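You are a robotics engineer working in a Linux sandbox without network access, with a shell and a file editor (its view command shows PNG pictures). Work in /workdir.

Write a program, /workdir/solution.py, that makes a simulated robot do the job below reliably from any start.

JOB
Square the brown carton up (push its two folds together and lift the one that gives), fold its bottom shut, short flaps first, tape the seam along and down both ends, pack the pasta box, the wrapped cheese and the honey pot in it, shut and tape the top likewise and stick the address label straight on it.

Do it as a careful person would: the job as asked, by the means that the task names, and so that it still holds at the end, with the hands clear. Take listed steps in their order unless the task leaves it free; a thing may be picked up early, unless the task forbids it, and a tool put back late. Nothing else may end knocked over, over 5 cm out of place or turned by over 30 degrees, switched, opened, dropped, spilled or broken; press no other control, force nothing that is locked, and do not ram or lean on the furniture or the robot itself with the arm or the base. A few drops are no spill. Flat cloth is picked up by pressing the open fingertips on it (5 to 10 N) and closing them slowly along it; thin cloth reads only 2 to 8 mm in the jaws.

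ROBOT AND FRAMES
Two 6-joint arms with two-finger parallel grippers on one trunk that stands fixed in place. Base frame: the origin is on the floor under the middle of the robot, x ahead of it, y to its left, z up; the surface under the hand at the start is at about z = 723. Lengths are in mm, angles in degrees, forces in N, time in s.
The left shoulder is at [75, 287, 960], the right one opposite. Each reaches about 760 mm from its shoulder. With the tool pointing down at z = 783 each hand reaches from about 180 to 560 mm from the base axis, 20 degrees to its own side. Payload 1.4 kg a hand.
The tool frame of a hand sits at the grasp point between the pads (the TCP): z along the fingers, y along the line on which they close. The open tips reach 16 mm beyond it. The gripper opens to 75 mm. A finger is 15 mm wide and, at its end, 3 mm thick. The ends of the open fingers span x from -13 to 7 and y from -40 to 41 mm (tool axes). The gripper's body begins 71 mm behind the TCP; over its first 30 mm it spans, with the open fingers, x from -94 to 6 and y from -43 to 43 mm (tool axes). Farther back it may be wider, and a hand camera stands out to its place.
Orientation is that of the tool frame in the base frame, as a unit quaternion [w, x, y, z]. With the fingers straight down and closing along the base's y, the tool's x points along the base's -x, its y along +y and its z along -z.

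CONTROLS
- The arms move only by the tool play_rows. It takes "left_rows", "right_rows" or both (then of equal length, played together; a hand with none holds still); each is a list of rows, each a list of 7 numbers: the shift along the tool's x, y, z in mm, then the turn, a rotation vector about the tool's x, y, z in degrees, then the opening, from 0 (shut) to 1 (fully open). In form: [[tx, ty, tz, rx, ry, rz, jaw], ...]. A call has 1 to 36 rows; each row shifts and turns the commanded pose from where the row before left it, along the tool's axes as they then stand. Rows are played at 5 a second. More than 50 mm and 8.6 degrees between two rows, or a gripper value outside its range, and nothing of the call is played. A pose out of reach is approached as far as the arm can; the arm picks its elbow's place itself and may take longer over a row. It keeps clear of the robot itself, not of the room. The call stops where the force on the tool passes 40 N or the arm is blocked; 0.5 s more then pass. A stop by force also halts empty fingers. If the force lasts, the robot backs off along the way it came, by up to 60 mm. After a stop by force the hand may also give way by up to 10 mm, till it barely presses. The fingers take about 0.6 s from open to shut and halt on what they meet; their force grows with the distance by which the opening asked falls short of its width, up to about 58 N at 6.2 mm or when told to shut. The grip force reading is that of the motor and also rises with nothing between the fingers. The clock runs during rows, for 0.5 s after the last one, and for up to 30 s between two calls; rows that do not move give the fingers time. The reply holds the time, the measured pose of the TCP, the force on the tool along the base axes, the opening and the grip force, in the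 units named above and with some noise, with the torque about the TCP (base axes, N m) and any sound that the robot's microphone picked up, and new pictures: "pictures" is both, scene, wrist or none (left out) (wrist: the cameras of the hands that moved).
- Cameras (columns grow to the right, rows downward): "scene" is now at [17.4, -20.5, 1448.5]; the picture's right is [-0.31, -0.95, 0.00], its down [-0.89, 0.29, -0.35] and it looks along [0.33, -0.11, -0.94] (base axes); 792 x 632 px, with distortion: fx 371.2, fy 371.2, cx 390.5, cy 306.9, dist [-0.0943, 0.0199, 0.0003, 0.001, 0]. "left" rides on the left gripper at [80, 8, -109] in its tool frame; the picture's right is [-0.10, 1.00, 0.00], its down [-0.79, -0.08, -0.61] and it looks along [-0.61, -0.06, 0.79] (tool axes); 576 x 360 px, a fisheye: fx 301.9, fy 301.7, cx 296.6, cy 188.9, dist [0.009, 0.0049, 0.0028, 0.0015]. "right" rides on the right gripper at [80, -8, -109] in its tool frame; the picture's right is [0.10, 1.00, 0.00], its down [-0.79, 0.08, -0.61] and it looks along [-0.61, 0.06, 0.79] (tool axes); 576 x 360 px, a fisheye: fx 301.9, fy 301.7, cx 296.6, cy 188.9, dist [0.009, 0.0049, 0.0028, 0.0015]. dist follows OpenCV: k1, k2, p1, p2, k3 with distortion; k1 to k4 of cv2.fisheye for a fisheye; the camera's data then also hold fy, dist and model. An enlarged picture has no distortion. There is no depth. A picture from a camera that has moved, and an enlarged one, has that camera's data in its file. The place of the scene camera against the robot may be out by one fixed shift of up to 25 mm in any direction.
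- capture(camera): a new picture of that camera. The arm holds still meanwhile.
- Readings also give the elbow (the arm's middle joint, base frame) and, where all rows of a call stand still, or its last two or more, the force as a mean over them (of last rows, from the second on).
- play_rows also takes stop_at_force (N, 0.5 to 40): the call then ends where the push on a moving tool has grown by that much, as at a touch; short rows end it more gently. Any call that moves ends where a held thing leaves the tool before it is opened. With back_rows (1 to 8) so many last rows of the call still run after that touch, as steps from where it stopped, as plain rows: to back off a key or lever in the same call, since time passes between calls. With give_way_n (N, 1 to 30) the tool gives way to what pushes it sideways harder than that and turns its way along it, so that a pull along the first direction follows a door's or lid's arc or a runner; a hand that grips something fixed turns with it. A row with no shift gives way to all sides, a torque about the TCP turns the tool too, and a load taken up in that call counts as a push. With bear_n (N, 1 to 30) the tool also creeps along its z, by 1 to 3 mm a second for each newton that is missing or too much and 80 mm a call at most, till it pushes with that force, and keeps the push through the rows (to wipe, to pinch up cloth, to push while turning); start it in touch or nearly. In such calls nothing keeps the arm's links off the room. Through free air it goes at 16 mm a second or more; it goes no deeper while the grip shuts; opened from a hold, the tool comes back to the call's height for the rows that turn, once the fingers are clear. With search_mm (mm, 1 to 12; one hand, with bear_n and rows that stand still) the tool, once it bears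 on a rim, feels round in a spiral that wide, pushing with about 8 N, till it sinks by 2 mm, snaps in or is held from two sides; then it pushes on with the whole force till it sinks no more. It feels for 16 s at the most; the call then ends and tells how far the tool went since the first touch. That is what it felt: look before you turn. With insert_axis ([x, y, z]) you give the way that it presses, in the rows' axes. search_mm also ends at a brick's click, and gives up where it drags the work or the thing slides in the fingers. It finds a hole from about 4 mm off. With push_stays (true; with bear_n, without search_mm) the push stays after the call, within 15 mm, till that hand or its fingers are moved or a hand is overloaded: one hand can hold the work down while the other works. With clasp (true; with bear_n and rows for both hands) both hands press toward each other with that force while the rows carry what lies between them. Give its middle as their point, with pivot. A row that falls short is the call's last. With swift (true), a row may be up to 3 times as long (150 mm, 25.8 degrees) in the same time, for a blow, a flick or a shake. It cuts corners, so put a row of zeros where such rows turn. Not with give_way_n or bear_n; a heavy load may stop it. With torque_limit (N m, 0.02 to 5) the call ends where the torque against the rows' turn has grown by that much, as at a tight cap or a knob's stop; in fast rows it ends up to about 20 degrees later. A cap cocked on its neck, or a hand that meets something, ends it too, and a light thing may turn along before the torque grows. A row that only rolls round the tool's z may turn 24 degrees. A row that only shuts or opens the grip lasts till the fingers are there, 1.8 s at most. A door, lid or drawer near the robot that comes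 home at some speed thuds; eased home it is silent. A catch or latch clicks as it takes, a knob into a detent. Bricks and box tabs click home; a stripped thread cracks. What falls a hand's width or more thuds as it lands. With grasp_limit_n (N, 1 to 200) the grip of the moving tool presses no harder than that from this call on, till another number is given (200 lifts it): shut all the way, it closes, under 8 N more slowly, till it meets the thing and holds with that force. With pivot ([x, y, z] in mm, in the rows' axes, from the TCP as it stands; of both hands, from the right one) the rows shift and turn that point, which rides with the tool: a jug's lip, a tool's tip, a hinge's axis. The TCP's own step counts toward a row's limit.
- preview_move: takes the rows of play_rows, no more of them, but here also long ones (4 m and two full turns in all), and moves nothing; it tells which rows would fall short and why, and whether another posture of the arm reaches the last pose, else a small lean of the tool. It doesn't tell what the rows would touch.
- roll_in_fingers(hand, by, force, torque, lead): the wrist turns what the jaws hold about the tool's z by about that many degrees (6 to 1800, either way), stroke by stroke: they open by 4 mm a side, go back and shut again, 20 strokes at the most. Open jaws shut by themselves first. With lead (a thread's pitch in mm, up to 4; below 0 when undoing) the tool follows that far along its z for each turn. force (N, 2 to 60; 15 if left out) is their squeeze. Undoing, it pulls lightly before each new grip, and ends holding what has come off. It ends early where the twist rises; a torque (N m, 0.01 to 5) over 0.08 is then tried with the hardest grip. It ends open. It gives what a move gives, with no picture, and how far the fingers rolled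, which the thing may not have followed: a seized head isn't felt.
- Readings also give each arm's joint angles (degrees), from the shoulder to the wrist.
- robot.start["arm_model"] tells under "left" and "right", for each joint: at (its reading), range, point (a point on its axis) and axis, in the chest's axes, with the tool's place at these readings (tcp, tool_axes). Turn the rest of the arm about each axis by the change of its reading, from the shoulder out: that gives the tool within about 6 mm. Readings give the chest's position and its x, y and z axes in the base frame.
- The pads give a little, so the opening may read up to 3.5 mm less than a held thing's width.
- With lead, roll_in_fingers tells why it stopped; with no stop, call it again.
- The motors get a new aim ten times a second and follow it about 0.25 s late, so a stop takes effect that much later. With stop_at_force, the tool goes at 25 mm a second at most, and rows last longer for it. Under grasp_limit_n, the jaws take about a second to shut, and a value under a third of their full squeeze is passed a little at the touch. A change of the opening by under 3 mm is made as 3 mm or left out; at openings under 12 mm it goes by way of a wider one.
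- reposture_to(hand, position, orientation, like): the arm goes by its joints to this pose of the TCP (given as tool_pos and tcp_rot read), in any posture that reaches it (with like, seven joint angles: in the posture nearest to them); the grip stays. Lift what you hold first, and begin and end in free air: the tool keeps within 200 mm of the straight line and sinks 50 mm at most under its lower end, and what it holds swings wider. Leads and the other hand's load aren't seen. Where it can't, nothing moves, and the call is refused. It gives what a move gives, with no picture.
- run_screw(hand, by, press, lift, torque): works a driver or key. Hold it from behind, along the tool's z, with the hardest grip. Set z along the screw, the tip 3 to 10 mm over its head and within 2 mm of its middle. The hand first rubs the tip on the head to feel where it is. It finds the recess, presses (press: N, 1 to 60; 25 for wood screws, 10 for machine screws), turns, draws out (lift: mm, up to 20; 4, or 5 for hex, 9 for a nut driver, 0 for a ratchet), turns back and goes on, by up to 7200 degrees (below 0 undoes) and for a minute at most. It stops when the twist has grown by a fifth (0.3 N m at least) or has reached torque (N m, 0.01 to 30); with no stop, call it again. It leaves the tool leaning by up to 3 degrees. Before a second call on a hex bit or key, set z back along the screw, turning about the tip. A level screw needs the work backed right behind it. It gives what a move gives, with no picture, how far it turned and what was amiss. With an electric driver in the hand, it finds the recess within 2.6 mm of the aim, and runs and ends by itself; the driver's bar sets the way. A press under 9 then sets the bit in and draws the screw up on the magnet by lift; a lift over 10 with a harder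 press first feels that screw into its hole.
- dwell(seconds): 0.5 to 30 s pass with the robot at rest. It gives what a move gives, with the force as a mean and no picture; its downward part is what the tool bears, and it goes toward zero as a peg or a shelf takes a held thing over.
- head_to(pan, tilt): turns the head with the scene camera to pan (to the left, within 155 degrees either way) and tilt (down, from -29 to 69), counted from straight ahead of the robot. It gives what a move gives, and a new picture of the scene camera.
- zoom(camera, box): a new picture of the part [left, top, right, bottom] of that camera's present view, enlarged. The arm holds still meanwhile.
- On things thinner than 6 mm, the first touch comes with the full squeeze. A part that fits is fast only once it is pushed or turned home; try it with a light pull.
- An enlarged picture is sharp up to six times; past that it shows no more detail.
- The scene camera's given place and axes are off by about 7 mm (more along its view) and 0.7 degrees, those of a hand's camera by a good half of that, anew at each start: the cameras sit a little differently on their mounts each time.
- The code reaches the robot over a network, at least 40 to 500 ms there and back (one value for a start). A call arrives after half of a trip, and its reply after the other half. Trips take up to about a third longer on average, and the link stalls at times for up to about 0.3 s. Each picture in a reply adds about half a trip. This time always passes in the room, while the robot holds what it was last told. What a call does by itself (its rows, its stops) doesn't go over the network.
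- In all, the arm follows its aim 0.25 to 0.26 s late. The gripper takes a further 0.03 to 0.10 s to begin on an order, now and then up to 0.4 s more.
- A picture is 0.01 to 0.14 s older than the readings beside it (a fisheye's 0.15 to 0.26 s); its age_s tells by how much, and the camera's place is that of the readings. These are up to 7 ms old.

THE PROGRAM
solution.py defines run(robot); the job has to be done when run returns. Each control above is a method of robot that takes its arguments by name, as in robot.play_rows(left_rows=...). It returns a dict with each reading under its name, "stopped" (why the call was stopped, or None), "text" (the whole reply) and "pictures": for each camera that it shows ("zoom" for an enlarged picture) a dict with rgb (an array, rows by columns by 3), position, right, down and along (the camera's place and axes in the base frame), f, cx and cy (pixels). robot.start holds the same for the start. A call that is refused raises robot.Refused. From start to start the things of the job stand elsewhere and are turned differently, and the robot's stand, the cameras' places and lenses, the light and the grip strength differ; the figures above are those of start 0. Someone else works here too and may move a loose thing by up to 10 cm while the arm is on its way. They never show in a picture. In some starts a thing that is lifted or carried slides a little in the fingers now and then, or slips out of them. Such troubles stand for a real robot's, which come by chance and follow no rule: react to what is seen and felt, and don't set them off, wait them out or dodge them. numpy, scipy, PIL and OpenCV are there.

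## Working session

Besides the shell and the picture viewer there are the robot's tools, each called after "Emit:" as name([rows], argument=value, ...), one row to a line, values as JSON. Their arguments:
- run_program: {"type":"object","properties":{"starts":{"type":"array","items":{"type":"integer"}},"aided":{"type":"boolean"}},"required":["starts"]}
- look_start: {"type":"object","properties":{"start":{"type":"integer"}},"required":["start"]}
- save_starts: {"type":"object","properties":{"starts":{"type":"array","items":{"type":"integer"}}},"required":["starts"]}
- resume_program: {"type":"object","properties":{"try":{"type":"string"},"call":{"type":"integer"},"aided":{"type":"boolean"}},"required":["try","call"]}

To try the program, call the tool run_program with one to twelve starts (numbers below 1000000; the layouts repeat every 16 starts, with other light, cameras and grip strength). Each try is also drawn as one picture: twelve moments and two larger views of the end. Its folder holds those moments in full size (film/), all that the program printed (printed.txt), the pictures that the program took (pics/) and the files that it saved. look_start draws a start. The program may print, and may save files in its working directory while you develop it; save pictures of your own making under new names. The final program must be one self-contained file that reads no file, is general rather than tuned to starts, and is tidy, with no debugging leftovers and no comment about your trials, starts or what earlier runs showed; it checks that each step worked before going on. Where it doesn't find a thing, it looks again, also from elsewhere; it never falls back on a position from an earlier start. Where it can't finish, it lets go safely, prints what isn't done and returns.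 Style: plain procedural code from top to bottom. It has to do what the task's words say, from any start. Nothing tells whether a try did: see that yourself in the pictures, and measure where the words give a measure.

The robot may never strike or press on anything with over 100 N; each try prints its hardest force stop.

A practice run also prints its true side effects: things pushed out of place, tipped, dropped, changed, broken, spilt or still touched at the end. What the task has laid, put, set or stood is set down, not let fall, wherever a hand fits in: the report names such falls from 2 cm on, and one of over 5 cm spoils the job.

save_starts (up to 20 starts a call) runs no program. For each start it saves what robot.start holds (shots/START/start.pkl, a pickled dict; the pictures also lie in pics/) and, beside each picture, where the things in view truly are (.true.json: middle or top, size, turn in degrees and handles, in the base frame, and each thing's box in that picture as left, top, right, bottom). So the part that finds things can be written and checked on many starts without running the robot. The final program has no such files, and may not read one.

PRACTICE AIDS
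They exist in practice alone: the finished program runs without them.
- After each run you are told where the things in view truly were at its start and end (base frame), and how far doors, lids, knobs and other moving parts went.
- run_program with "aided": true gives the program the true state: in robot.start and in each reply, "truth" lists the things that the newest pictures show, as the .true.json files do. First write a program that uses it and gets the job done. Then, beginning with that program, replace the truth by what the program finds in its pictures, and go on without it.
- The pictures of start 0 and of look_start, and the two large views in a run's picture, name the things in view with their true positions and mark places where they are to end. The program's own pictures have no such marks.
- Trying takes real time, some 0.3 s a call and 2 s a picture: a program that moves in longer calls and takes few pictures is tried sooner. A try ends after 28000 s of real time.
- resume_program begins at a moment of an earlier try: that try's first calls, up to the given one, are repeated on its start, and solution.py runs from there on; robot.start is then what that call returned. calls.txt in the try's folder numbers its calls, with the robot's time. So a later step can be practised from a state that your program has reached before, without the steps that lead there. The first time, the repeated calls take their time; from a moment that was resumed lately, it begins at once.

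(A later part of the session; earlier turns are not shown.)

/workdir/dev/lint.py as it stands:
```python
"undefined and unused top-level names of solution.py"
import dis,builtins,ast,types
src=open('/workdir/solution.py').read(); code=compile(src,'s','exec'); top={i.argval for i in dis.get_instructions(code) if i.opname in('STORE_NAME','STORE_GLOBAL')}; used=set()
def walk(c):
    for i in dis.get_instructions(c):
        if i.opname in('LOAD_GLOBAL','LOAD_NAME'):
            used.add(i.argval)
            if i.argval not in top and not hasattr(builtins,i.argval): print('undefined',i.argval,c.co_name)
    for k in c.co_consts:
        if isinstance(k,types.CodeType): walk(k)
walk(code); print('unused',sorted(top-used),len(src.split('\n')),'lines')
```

View /workdir/pics/m.png

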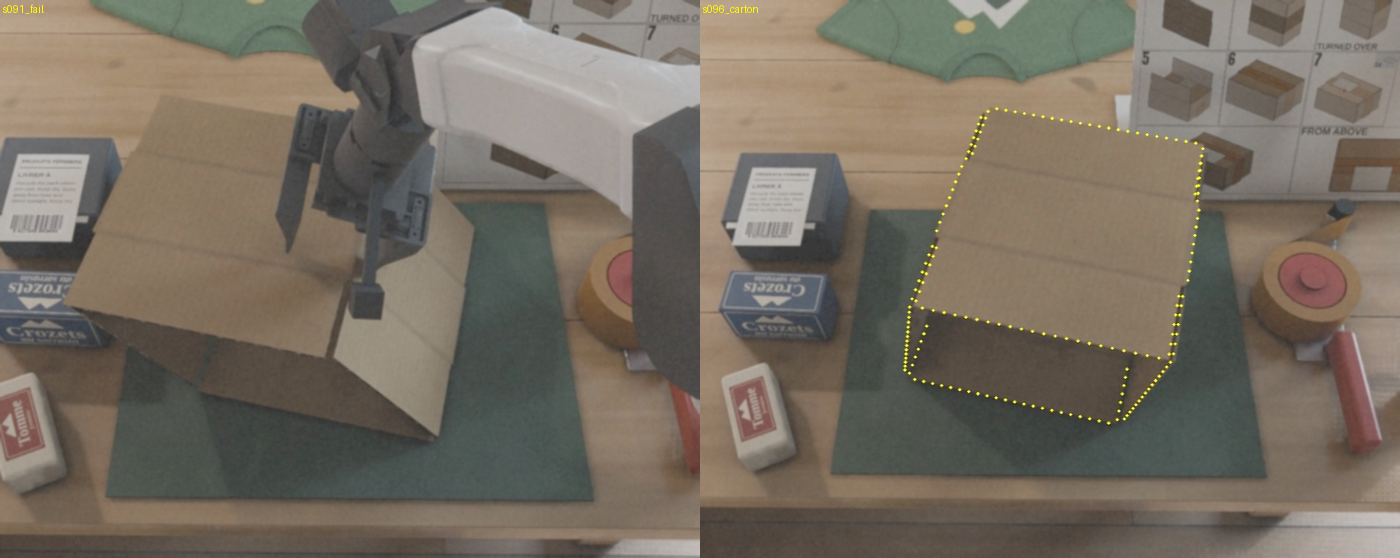

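```bash
cd /workdir && wc -l src/*.py && python3 dev/lint.py; cat src/j_tape.py
```

```text
   186 src/a_geometry.py
   341 src/b_motion.py
   302 src/c_seeing.py
   146 src/d_calibrate.py
   147 src/e_carton.py
   141 src/f_look.py
   231 src/g_square.py
   156 src/h_turn.py
   101 src/i_flaps.py
   287 src/j_tape.py
    71 src/k_flip.py
   195 src/l_pack.py
    42 src/m_top.py
   105 src/n_label.py
    74 src/y_run.py
  2525 total
unused ['SHOTS', '__doc__', 'far_end', 'probe', 'run'] 2663 lines
# ---------------------------------------------------------------- taping

GUN_BALLS = np.array([(x, 0, 29, 19) for x in (-48, -16, 16, 48)] + [(80, -5, 29, 25), (200, -18, 29, 32), (226, -26, 29, 28)]
                     + [(*ROLL + 30 * vec(cos(a), sin(a), 0), 31) for a in range(0, 360, 60)], float)
WALL_REACH, PLATE_SLANT = LENGTH / 2 + BOARD / 2 + ROLLER_RADIUS, 8
HUB = np.array([(ROLL[0], y, 57) for y in (4, 8, 12, 16)])


def hold_gun(place, axes):
    """Notes the pose that the tape gun has in the right hand."""
    ARM["right"]["load"] = {"name": "tape gun", "weight": 4.5, "middle": place + axes @ vec(95, 12, 29),
                            "balls": carried(GUN_BALLS, place, axes), "pose": (place, axes)}


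def hub_tilt():
    """The gun's tilt about the line of the jaws, from where the hand's camera sees the roll's hub between the fingers.

    The hub is a band that is redder than the roll on either side of it, and lighter than the roll's flank.
    """
    picture, (place, axes), (origin, own) = hand_picture("right"), pose_of("right"), WORLD["grasp"]["pose"]
    tilts = np.arange(-14, 46, 0.25)
    points = np.array([place + (origin + HUB @ own.T) @ (axes @ turn(Y * tilt)).T for tilt in tilts])
    red, light = (np.convolve(mean_seen(pixel_values(picture, (picture["light"] @ colour)[None], 0, points), 0), np.hanning(13) / 6, "same")
                  for colour in (vec(1, -2, 1), np.ones(3) / 3))
    band = (red - np.maximum(np.roll(red, 13), np.roll(red, -13)) + 0.3 * np.minimum(light - np.roll(light, -22), 0.6))[20:-30]
    #D save('inhand', picture, points[20 + band.argmax()]); print('  inhand', tilts[20 + band.argmax()] + 0.01, '%.2f' % band.max(), read_gap('right'), true_grasp())
    return tilts[20 + band.argmax()] if band.max() > 0.1 else None


def check_gun():
    """Allows for how the gun has slid in the fingers: it turns nose down at first, and then sinks toward their tips."""
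    if read_gap("right") < 12:
        raise Slip("the tape gun has slipped out of the fingers")
    grasp, tilt = WORLD["grasp"], hub_tilt()
    if None not in (tilt, grasp["tilt"]):
        slide = tilt - grasp["tilt"]
        origin, own = (turn(Y * min(slide, 10)) @ part for part in grasp["pose"])
        hold_gun(origin - own[:, 2] * 89 * sin(max(slide - 10, 0)), own)
        if slide > 10:
            raise Trouble("the tape gun has slid too far in the fingers")


def handle_way(gun):
    return way(gun["place"] + gun["axes"] @ vec(40, 0, 26), pointing("right", 30, yaw=gun["yaw"]), 55, TCP)


def take_gun():
    for _ in range(4):
        gun = find_thing("tape gun")
        travel("right", shifted(handle_way(gun), 65 * Z), rest=1.2)
        gun = confirmed("right", "tape gun")
        if not gun:
            continue
        grasp = handle_way(gun)
        move({"right": [shifted(grasp, 40 * Z), grasp]}, mm=12, rest=0.6)
        settle("right", within=1.5)
        move({"right": [aim("right", jaw=0)]}, grasp_limit_n=200, rest=0.8)
        if abs(read_gap("right") - 22) < 5:
            place, axes = pose_of("right")
            hold_gun(axes.T @ (gun["place"] - place), axes.T @ gun["axes"])
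            found = WORLD["things"].pop("tape gun")
            if norm(found["place"] - WORLD["homes"].setdefault("tape gun", found)["place"]) > 28 and "tape gun" not in WORLD["fallen"]:
                WORLD["homes"]["tape gun"] = found
            WORLD["grasp"] = {"pose": ARM["right"]["load"]["pose"]}
            WORLD["grasp"]["tilt"] = hub_tilt()
            move({"right": [aim("right", 10 * Z), above(aim("right"), 130)]}, mm=10, rest=1.2)
            return check_gun()
        move({"right": [aim("right", jaw=60)]}, rest=0.6)
        move({"right": [aim("right", 90 * Z)]})
    raise Trouble("the tape gun is not caught")


def on_top(carton, along, aside=0, up=0):
    return carton["middle"] + carton["axes"] @ vec(along, aside, HEIGHT / 2 + BOARD / 2 + up)


def roller_way(carton, along, up, lean, ahead=0, down=0):
    """The gun with its roller in the plane of the seam, leaning from upright, and pressing ahead and down."""
    seam, across, _ = carton["axes"].T
    gun = np.column_stack([seam * sin(lean) - Z * cos(lean), seam * cos(lean) + Z * sin(lean), -across])
    origin, own = ARM["right"]["load"]["pose"]
    return way(on_top(carton, along, WORLD["steer"], up), gun @ own.T, 0, origin + own @ ROLLER, seam * ahead - Z * down)


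def least_lean(carton, along, up, ahead=0, down=0):
    """How nearly upright the arm can hold the gun there."""
    return choose(range(18, 49, 2), lambda lean: ease("right", [roller_way(carton, along, up, lean, ahead, down)]), 1)[0]


def roller_at(carton):
    """Where the roller is: along the seam, beside it and above the top."""
    return (where("right", aim("right")["at"]) - on_top(carton, 0)) @ carton["axes"]


def roll_to(carton, along, lean, **others):
    """Rolls the gun along the top, and steers against what it has strayed from the seam."""
    move({"right": [roller_way(carton, along, ROLLER_RADIUS, lean, 0, 8)], **others}, mm=5, deg=3)
    WORLD["steer"] = np.clip(WORLD["steer"] - 0.6 * roller_at(carton)[1], -20, 20)
    #D roller('roll', along, lean)


def heard(sound):
    return sum(sound in one for one in LINK["heard"])


def hold_flaps(carton):
    """Presses both long flaps down with the open left fingers, near the carton's near end."""
    def ways(along, pitch):
        return [way(on_top(carton, along, 0, up), pointing("left", pitch, roll, 0, yaw_of(carton)), jaw, vec(7, 0, 16), -newtons * Z)
                for up, roll, jaw, newtons in ((75, 16, JAW_SPAN, 0), (22, 3, JAW_SPAN, 6), (6, 0, 44, 8), (0, 0, 44, 18))]

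    path = ways(*choose([(along, pitch) for along in (-95, -80, -65) for pitch in (30, 22, 38)], lambda c: ease("left", ways(*c)), 4)[0])
    travel("left", path[0])
    settle("left", within=2)
    move({"left": path[1:]}, mm=7, rest=0.4)
    #D tell('hold', off('left'), force('left'), read_gap('left'))


def start_tape(carton):
    """Presses the tape's end low on the far wall, with the gun as upright as the arm reaches, and rolls up to the edge."""
    def upright(out, up, newtons=0):
        return roller_way(carton, WALL_REACH + out, up, least_lean(carton, WALL_REACH + out, up, -newtons), -newtons)

    WORLD["steer"], hold = 0, aim("left")
    travel("right", roller_way(carton, 70, 75, 40), rest=0)
    move({"right": [upright(14, 30)]}, mm=14, deg=4, rest=0.6)
    for newtons, WORLD["steer"] in ((11, 0), (14, 0), (13, 8), (13, -8)):
        check_gun()
        before = heard("rip")
        deepest = min(42, ROLLER_RADIUS / np.tan(np.radians(least_lean(carton, WALL_REACH, -30, -newtons) - PLATE_SLANT)))
        move({"right": [upright(14, 0), upright(12, -deepest)]}, mm=8, deg=3, rest=0.6)
        settle("right", within=2)
        braced = {**hold, "push": hold["push"] + 0.7 * newtons * carton["axes"][:, 0]}
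        for up, part in zip(np.linspace(-deepest, -4, 5), (1, 1, 1, 0.85, 0.7)):
            move({"left": [braced], "right": [upright(0, up, part * newtons)]}, mm=4, deg=3, rest=0.2)
            #D roller('wall', newtons, up, least_lean(carton, WALL_REACH, up, -newtons))
            if roller_at(carton)[2] > -8:
                break
        if heard("rip") > before:
            return
        move({"left": [hold] * 2, "right": [upright(10, -4), upright(14, 30)]}, mm=6)
    raise Trouble("the tape does not take on the carton's end")


def climb_edge(carton):
    """Rolls up over the far edge, and bears down only when the roller is over it."""
    lean, hold = least_lean(carton, WALL_REACH, 12), aim("left")
    for up in (14, 20, 26, 32):
        move({"right": [roller_way(carton, WALL_REACH - 4, up - 4, lean, -5), roller_way(carton, 108, up, lean)]}, mm=4, deg=3, rest=0.4)
        #D roller('edge', up)
        if roller_at(carton)[0] < 118:
            return move({"left": [{**hold, "push": hold["push"] * Z}], "right": [roller_way(carton, 100, ROLLER_RADIUS, lean, 0, 8)]}, mm=4)
    raise Trouble("the roller does not get over the carton's edge")


def push_under_roller(carton):
    """The left fingertips push the carton ahead under the roller, to where the gun can get down its near end."""
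    seam, across, _ = carton["axes"].T
    depth = min(75, on_top(carton, 0)[2] - MAT_Z - 55)
    start = way(on_top(carton, -LENGTH / 2 - BOARD / 2, 0, -depth), pointing("left", 30, 0, -90, yaw_of(carton)), 0)
    move({"left": [aim("left", 16 * Z, push=0 * Z), aim("left", 22 * Z - 45 * seam, push=0 * Z)]}, mm=12)
    travel("left", shifted(start, -16 * seam))
    roll_to(carton, 30, least_lean(carton, 30, ROLLER_RADIUS, 0, 8))
    settle("left", within=2)
    move({"left": [start, shifted(start, push=5 * seam)]}, mm=6)
    shift = seam * (515 - carton["middle"][0]) / seam[0]
    ahead = moved(carton, carton["middle"] + shift, np.eye(3))
    roll_to(ahead, 0, least_lean(ahead, 0, ROLLER_RADIUS, 0, 8), left=[aim("left", shift, push=8 * seam - Z)])
    WORLD["carton"] = moved(carton, ahead["middle"] + seam * (seam @ lag("left")), np.eye(3))
    #D print('  pushed', off('left'), force('left'))
    move({"left": [aim("left", -20 * seam, push=0 * Z), aim("left", 60 * Z + 130 * across - 40 * seam, push=0 * Z)]}, mm=15)
    park("left")
    return track_carton(WORLD["carton"])


def hold_top(carton):
    """Holds the carton down with the left fingers, behind the roller and in line with its push."""
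    def pressing(along, pitch, spin):
        return way(on_top(carton, along, 6), pointing("left", pitch, 35, spin, yaw_of(carton)), 0, TIP, -newtons * Z)

    room, newtons = room_for("left", 0), 12 if carton["lower"][0] else 17
    choice, value = choose([(along, pitch, spin) for along in (10, 25, 40) for pitch in (25, 15, 35) for spin in (-45, -70)],
                           lambda c: room(joints_at("left", shifted(pressing(*c), 35 * Z))), 25)
    hold = pressing(*choice)
    travel("left", shifted(hold, 40 * Z, push=0 * Z))
    settle("left", within=2)
    move({"left": [shifted(hold, 3 * Z, push=0 * Z), hold]}, mm=6)
    #D print('  hold top', choice, value, off('left'), force('left'))


def roll_on(carton, along, goal, step):
    """Rolls on, step by step, till the roller has truly come to the goal; gives where it was sent for that."""
    while roller_at(carton)[0] > goal and along > goal - 30:
        along -= step
        roll_to(carton, along, 55)
    return along


def end_tape(carton, along):
    """Rolls off the near edge and down the wall, and tilts the gun till it cuts."""
    for along in np.arange(roll_on(carton, along, -105, 6) - 7, -165, -5):
        move({"right": [roller_way(carton, along, ROLLER_RADIUS, 55, 0, 4)]}, mm=3, rest=0.2)
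        #D roller('corner', along)
        if roller_at(carton)[2] < -6:
            break
    move({"right": [roller_way(carton, -WALL_REACH - 4, -18, 57)]}, mm=4)
    cuts, hold = heard("snap"), aim("left")
    braced = {**hold, "push": hold["push"] - 9 * carton["axes"][:, 0]}
    for up in (-20, -32, -44, -56):
        move({"left": [braced], "right": [roller_way(carton, -WALL_REACH, up, 57, 12)]}, mm=4, rest=0.2)
        #D roller('wall', up)
    for lean in (44, 38, 32, 26):
        move({"right": [roller_way(carton, -WALL_REACH, -58, lean, 10)]}, mm=4, deg=2, rest=0.4)
        #D roller('cut', lean)
        if heard("snap") > cuts:
            break
    move({"left": [hold] * 2, "right": [roller_way(carton, -WALL_REACH - 16, up, 42) for up in (-50, 0)]}, mm=10, deg=4)
    move({"right": [roller_way(carton, -WALL_REACH - 10, 45, 40)]}, mm=15)
    move({"left": [aim("left", 45 * Z, push=0 * Z)]}, mm=12)


def finish_strip(carton, start):
    """Rolls on from a place on the seam to low on the near end."""
    for along in np.arange(-60, start - 10, 35)[::-1]:
        roll_to(carton, along, np.interp(along, (-60, -25), (52, 44)))
    along, WORLD["laid"] = roll_on(carton, -60, -85, 14), -70
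    hold_top(carton)
    check_gun()
    end_tape(track_carton(carton), along)
    WORLD["laid"] = -LENGTH / 2


def lay_strip():
    """Lays one strip from low on the far end over the seam to low on the near end."""
    WORLD["laid"] = np.inf
    hold_flaps(look_at_carton(flaps=(2, 2, 8, 8)))
    carton = track_carton({**WORLD["carton"], "upper": SHUT})
    start_tape(carton)
    climb_edge(carton)
    for along in (78, 55):
        roll_to(carton, along, least_lean(carton, along, ROLLER_RADIUS, 0, 8))
    WORLD["laid"] = 45
    finish_strip(push_under_roller(carton), 0)


def patch_strip(start):
    """Lays a second strip from a place on the seam on."""
    carton, WORLD["steer"] = look_at_carton(flaps=0), 0
    travel("right", roller_way(carton, start, 60, 46))
    check_gun()
    move({"right": [roller_way(carton, start, ROLLER_RADIUS + 10, 46)]}, mm=10, rest=0.4)
    settle("right", within=2)
    move({"right": [roller_way(carton, start, ROLLER_RADIUS, 46, 0, 13)]}, mm=4, rest=0.6)
    finish_strip(carton, start)


def first_bare_spot(carton):
    """How far along the seam the tape is first missing, on the top or down the near end; nothing if it is whole.

    Low on the end it cannot be told from the card when that lies in deep shade.
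    """
    picture, end = scene_picture(on_top(carton, 0, 0, -20), 190), -(LENGTH + BOARD) / 2

    def contrast(along, up):
        rows = [[np.array([on_top(carton, along, s * aside, up) for aside in row]) for row in ((7, 12, 17), (35, 45, 55))] for s in (-1, 1)]
        return min(colour_contrast(picture, vec(1, 0, -1), *row) for row in rows)

    spots = [(along, 0) for along in range(110, -111, -10)] + [(end, -depth) for depth in range(10, 51 if contrast(end, -15) > 0.3 else 21, 5)]
    #D save('tape', picture); print('  tape', *['%.0f' % (100 * contrast(*spot)) for spot in spots[:23:2] + [(-124, -depth) for depth in range(10, 100, 8)]])
    return next((along for along, up in spots if contrast(along, up) < 0.05), None)


def tape_seam():
    """Tapes the folded flaps down, and mends the strip till it is whole."""
    for _ in range(4):
        bare = first_bare_spot(WORLD["carton"]) if is_shut(WORLD["carton"]) else LENGTH
        if bare is None and "tape gun" not in WORLD["fallen"]:
            return
        take_gun()
        if bare is not None and bare > 70:
            lay_strip()
        elif bare is not None:
            patch_strip(max(bare + 40, -40))
        park("left")
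        put_back("right")
        look_at_top()
    raise Trouble("the tape has not taken all along")
```

```bash
cd /workdir && cat src/b_motion.py
```

```text
# ---------------------------------------------------------------- moving

LINK = {"robot": None, "reading": None, "heard": []}
WORLD = {"scene": (np.eye(3), np.zeros(3)), "mat": vec(420, 0, MAT_Z), "carton": None, "things": {}, "homes": {}, "placed": [], "fallen": set(),
         "pan": None, "laid": np.inf}
ARM = {hand: {} for hand in SIDE}
MOST_LEAD = 108.0


def call(name, **arguments):
    """Uses one of the robot's controls, and keeps its readings and what it heard."""
    try:
        reply = getattr(LINK["robot"], name)(**arguments)
    except LINK["robot"].Refused as refusal:
        raise Trouble(f"{name} was refused: {refusal}")
    if "left_tool_pos" in reply:
        LINK["reading"] = reply
    for line in reply["text"].splitlines():
        if line.startswith("heard:"):
            LINK["heard"] += [sound.strip() for sound in line[6:].split(",")]
    return reply


def read_pose(hand):
    w, x, y, z = LINK["reading"][hand + "_tcp_rot"]
    return vec(*LINK["reading"][hand + "_tool_pos"]), Rotation.from_quat([x, y, z, w]).as_matrix()


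def read_joints(hand):
    return joints_for(hand, *read_pose(hand))


def read_gap(hand):
    return LINK["reading"][hand + "_finger_gap"]


def true_pose(hand, q, errors=None):
    """Where the tool is when the joints read q. Errors: six of the joints, then shift and tilt of the root."""
    errors = ARM[hand]["errors"] if errors is None else errors
    place, axes = chain(hand, q + errors[:6])[:2]
    tilt = turn(vec(*errors[9:11], 0))
    return ROOT[hand] + errors[6:9] + tilt @ (place - ROOT[hand]), tilt @ axes


def pose_of(hand):
    return true_pose(hand, read_joints(hand))


def where(hand, at=TIP):
    place, axes = pose_of(hand)
    return place + axes @ at


def way(place, axes, jaw=None, at=TIP, push=np.zeros(3)):
    """A way point: the tool's point `at` is at the place and pushes with a force; the jaws' gap is in mm."""
    return {"place": place, "axes": axes, "jaw": jaw, "at": at, "push": push}


def shifted(point, shift=np.zeros(3), **changes):
    return {**point, "place": point["place"] + shift, **changes}


def aim(hand, shift=np.zeros(3), **changes):
    """The way point that the hand was last sent to, with changes."""
    return shifted(ARM[hand]["aim"], shift, **changes)


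def joints_at(hand, point):
    """What the joints read at a way point."""
    errors = ARM[hand]["errors"]
    untilt = turn(vec(*errors[9:11], 0)).T
    place = point["place"] - point["axes"] @ point["at"] - ROOT[hand] - errors[6:9]
    return joints_for(hand, ROOT[hand] + untilt @ place, untilt @ point["axes"]) - errors[:6]


def way_at(hand, q, jaw, at=TIP):
    place, axes = true_pose(hand, q)
    return way(place + axes @ at, axes, jaw, at)


def led_joints(hand, point):
    """The joint angles that bring the soft arm to a way point: they lead by what each joint bears, as far as the robot allows."""
    q, load = joints_at(hand, point), ARM[hand]["load"]
    torque = levers(hand, q, point["at"]) @ point["push"]
    if load:
        torque += levers(hand, q, load["middle"]) @ Z * load["weight"]
    give = torque / 1000 / STIFFNESS
    return q + np.degrees(give) * MOST_LEAD / max(norm(give @ levers(hand, q, TCP)), MOST_LEAD)


def command_for(hand, point):
    """The joint angles to ask for; where the wrist is at a limit, the point keeps its place and the tool leans."""
    wanted = led_joints(hand, point) + ARM[hand]["trim"]
    q = np.clip(wanted, LOWEST + 0.7, HIGHEST - 0.7)
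    lever = levers(hand, q, point["at"])
    q[:3] += np.linalg.lstsq(lever[:3].T, (wanted - q) @ lever, rcond=0.05)[0]
    return q


def take_over(hand):
    """Goes on from where the hand is, as the robot does at the start and after a stop."""
    arm = ARM[hand]
    arm.update(sent=read_pose(hand), aim=way_at(hand, read_joints(hand), arm["aim"]["jaw"], arm["aim"]["at"]), adrift=True)


def fall_short(hand, mm, deg):
    """Goes on from the nearest pose in reach, as the robot does; it lies by so much from the pose asked for."""
    place, axes = ARM[hand]["sent"]
    near_place, near_axes = chain(hand, read_joints(hand) + command_for(hand, aim(hand)) - joints_at(hand, aim(hand)))[:2]
    ARM[hand].update(sent=(place + mm * unit(near_place - place), axes @ turn(deg * unit(turn_of(axes.T @ near_axes)))), adrift=True)


def fall_in(hand):
    """Rows are relative, so after a stop the robot's aim is known only roughly. This sets it anew."""
    (place, axes), ARM[hand]["adrift"] = ARM[hand]["sent"], False
    call("reposture_to", hand=hand, position=place.tolist(), orientation=np.roll(Rotation.from_matrix(axes).as_quat(), 1).tolist(),
         like=LINK["reading"][hand + "_joint angles"])


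def rows_for(paths):
    """Rows for lists of way points. Each comes with the number of its point and the poses that it asks for."""
    poses = {hand: ARM[hand]["sent"] for hand in paths}
    for index, points in enumerate(zip(*paths.values())):
        goals = {hand: chain(hand, command_for(hand, point))[:2] for hand, point in zip(paths, points)}
        steps = {hand: (goals[hand][0] - place, turn_of(axes.T @ goals[hand][1])) for hand, (place, axes) in poses.items()}
        parts = int(max(max(norm(shift) / 48, norm(twist) / 8.3) for shift, twist in steps.values())) + 1
        for _ in range(parts):
            row = {}
            for (hand, (shift, twist)), point in zip(steps.items(), points):
                place, axes = poses[hand]
                row[hand] = [*map(float, axes.T @ shift / parts), *map(float, twist / parts), float(np.clip(point["jaw"] / JAW_SPAN, 0, 1))]
                poses = {**poses, hand: (place + shift / parts, axes @ turn(twist / parts))}
            yield row, index, poses


def play(paths, rest=0, **options):
    """Plays lists of way points, one a row, for one hand or both, and waits for `rest` seconds.

    It passes over a point that is just out of reach, and goes on if a thing has only shifted in the fingers.
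    """
    paths = {hand: points + points[-1:] * round(5 * rest) for hand, points in paths.items()}
    while all(paths.values()):
        rows = list(itertools.islice(rows_for(paths), 36))
        reply = call("play_rows", **{hand + "_rows": [row[hand] for row, _, _ in rows] for hand in paths}, **options)
        loose = re.search(r"row (\d+) \((left|right) hand\): the held thing left", reply["text"])
        short = re.findall(r"(left|right) hand out of reach, [^:]*: row (\d+) .*?short by ([\d.]+) mm and ([\d.]+)", reply["text"])
        _, done, poses = rows[min(int(loose[1] if loose else short[0][1] if short else 36), len(rows)) - 1]
        for hand in paths:
            ARM[hand].update(sent=poses[hand], aim=paths[hand][done])
            if reply["stopped"]:
                take_over(hand)
        for hand, _, mm, deg in [] if reply["stopped"] else short:
            fall_short(hand, float(mm), float(deg))
        if loose:
            wait(1.5)
            if read_gap(loose[2]) < 0.3:
                raise Slip(f"the {loose[2]} hand has lost its hold")
        elif reply["stopped"] or any(float(one[2]) > 20 for one in short):
            raise Trouble(reply["stopped"] or "a pose was out of reach")
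        for hand in paths:
            ARM[hand]["aim"] = paths[hand][done]
        passed = not loose and bool(short or len(rows) < 36)
        paths = {hand: points[done + passed:] for hand, points in paths.items()}


def move(paths, mm=20, deg=5, **options):
    """Moves one hand or both straight through their way points, by at most mm and deg a row."""
    last = {hand: ARM[hand]["aim"] for hand in paths}
    fine = {hand: [] for hand in paths}
    for together in zip(*paths.values()):
        legs = {}
        for hand, b in zip(paths, together):
            a = last[hand]
            a = shifted(a, a["axes"] @ (b["at"] - a["at"]), at=b["at"])
            last[hand] = b = {**b, "jaw": a["jaw"] if b["jaw"] is None else b["jaw"]}
            legs[hand] = a, b, turn_of(a["axes"].T @ b["axes"])
        count = max(max((norm(b["place"] - a["place"]) + 2 * norm(b["push"] - a["push"])) / mm, norm(twist) / deg)
                    for a, b, twist in legs.values())
        for t in np.linspace(0, 1, int(count + 2 - 1e-6) if count > 1 else 2)[1:]:
            for hand, (a, b, twist) in legs.items():
                blend = {key: a[key] + (b[key] - a[key]) * t for key in ("place", "jaw", "push")}
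                fine[hand].append({**b, **blend, "axes": a["axes"] @ turn(twist * t)})
    play(fine, **options)


def wait(seconds):
    while seconds > 0:
        call("dwell", seconds=float(np.clip(seconds, 0.5, 30)))
        seconds -= 30


def lag(hand):
    """How far a hand is from its aim."""
    return where(hand, aim(hand)["at"]) - aim(hand)["place"]


def settle(*hands, within=1.0):
    """Brings free hands to their aim: what the joints fall short by is added to the command."""
    for _ in range(4):
        if all(norm(lag(hand)) < within for hand in hands):
            return
        for hand in hands:
            short = joints_at(hand, aim(hand)) - read_joints(hand)
            ARM[hand]["trim"] = np.clip(ARM[hand]["trim"] + 0.8 * short, -6, 6)
        play({hand: [aim(hand)] for hand in hands}, rest=0.6)


def body_balls(hand, q, jaw, loaded=True):
    """Balls that fill the hand, what it holds and the arm."""
    own = [hand_balls(hand, jaw)] + ([ARM[hand]["load"]["balls"]] if loaded and ARM[hand]["load"] else [])
    return np.vstack([carried(np.vstack(own), *true_pose(hand, q)), arm_balls(hand, q)])


def surroundings(but=None):
    """The things beside the mat as solids; whatever stands behind the mat counts as one wall that leans back."""
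    x, y, _ = WORLD["mat"]
    solids = [block((near + back, -700, 0), (1200, left, top)) for back, top in ((0, 850), (30, 1000))
              for near, left in ((max(x + 180, 605), min(y, x - 410) + 10), (x + 180, y - 100))]
    return solids + [solid for name, thing in WORLD["things"].items() if name != but for solid in thing["solids"]]


def carton_solids():
    return list(boards(WORLD["carton"]).values()) if WORLD["carton"] else []


def obstacles():
    """All that a hand on its way keeps clear of. Till the things are found, the table counts as higher."""
    table = block((WORLD["mat"][0] - 185, -700, 0), (1200, 900, MAT_Z if WORLD["things"] else 800))
    return [table, HEAD] + surroundings() + carton_solids()


def ease(hand, points, solids=None):
    """How well the way points suit an arm: its spare degrees, or half its room (mm) if that is less."""
    least = np.inf
    for point in points:
        least = min(least, spare(hand, led_joints(hand, point)))
        if solids and least > -10:
            least = min(least, gap_to_solids(body_balls(hand, joints_at(hand, point), point["jaw"] or 0), solids) / 2)
    return least


def choose(choices, worth, enough=7):
    """The first of the choices that is worth enough, or else the best."""
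    best, most = None, -np.inf
    for choice in choices:
        value = worth(choice)
        if value > most:
            best, most = choice, value
        if most >= enough:
            break
    return best, most


def room_for(hand, jaw):
    """A function that tells how much room (mm) the arm has at given joint angles."""
    solids, other = obstacles(), OTHER[hand]
    other_arm = body_balls(other, read_joints(other), read_gap(other))

    def room(q):
        balls = body_balls(hand, q, jaw)
        return min(gap_to_solids(balls, solids), gap_to_balls(balls, other_arm) - 15, 20 + 4 * spare(hand, q))
    return room


def route(hand, corners, pace):
    """Joint angles, one set a row, that ease from corner to corner."""
    path = []
    for a, b in zip(corners, corners[1:]):
        poses = [chain(hand, q)[:2] for q in np.linspace(a, b, 5)]
        length = sum(max(norm(p1 - p0) / 36, norm(turn_of(r0.T @ r1)) / 6.5) for (p0, r0), (p1, r1) in zip(poses, poses[1:]))
        t = np.linspace(0, 1, int(1.25 * length / pace) + 3)[1:]
        path += list(a + np.outer(t - 0.3 * np.sin(2 * np.pi * t) / (2 * np.pi), b - a))
    return path


def travel(hand, point, rest=0.6):
    """Takes a hand through free air to a way point, round whatever stands between."""
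    jaw = aim(hand)["jaw"] if point["jaw"] is None else point["jaw"]
    start, end = (np.clip(joints_at(hand, p), LOWEST, HIGHEST) for p in (aim(hand), point))
    room = room_for(hand, max(jaw, read_gap(hand)))
    ends = [(chain(hand, q)[0], room(q)) for q in (start, end)]
    load = ARM[hand]["load"]

    def lack(q):
        place, axes = chain(hand, q)[:2]
        wanted = min(22, *(there - 3 + 0.15 * norm(place - end_place) for end_place, there in ends))
        lean = np.degrees(np.arccos(np.clip(axes[2] @ load["up"], -1, 1))) - 40 if load and "up" in load else 0
        return max(wanted - room(q), lean)

    dice = np.random.default_rng(0)
    best, least = None, np.inf
    for attempt in range(600):
        stops = np.linspace(start, end, 2 + (attempt > 0) + (attempt > 150))
        stops[1:-1] += dice.normal(size=stops[1:-1].shape) * min(6 + attempt / 5, 30)
        path = route(hand, stops, 0.65 if load else 1)
        worst = 0
        for k in dice.permutation(len(path)):
            worst = max(worst, lack(path[k]))
            if worst >= least:
                break
        if worst < least:
            best, least = path, worst
        if least <= 0:
            break
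    if least > 15:
        raise Trouble(f"the {hand} arm finds no way")
    ARM[hand]["trim"] = np.zeros(6)
    play({hand: [way_at(hand, q, jaw) for q in best[:-1]] + [{**point, "jaw": jaw}]}, rest=rest)


def park(*hands):
    """Takes the hands out to the sides, clear of the scene camera's view."""
    for hand in hands or SIDE:
        point = way(vec(330, 520 * SIDE[hand], 1000), pointing(hand, 10, yaw=35 * SIDE[hand]))
        if norm(aim(hand)["place"] - point["place"]) > 60:
            travel(hand, point, rest=0)
        if ARM[hand]["adrift"]:
            fall_in(hand)


def above(point, up):
    """A way point above another; close to the robot it lies a little ahead, too."""
    return shifted(point, up * Z + X * np.clip(380 - (point["place"] - point["axes"] @ point["at"])[0], 0, 25))


def put_back(hand):
    """Sets what a hand holds down where it was taken."""
    name, (origin, own) = ARM[hand]["load"]["name"], ARM[hand]["load"]["pose"]
    home = WORLD["homes"][name]
    lying = way(home["place"], home["axes"] @ own.T, 0, origin)
    travel(hand, above(lying, 110))
    move({hand: [shifted(lying, 16 * Z)]}, mm=12, rest=0.6)
    if norm(lag(hand)) < 12:
        settle(hand, within=2)
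    move({hand: [lying]}, mm=4)
    ARM[hand]["load"], WORLD["things"][name] = None, home
    WORLD["fallen"].discard(name)
    move({hand: [aim(hand)]}, rest=0.4)
    #D print('  down', off(hand), force(hand))
    move({hand: [aim(hand, jaw=min(read_gap(hand) + 33, JAW_SPAN))]}, rest=0.6)
    move({hand: [aim(hand, 50 * Z), above(aim(hand), 110)]}, mm=15)
```

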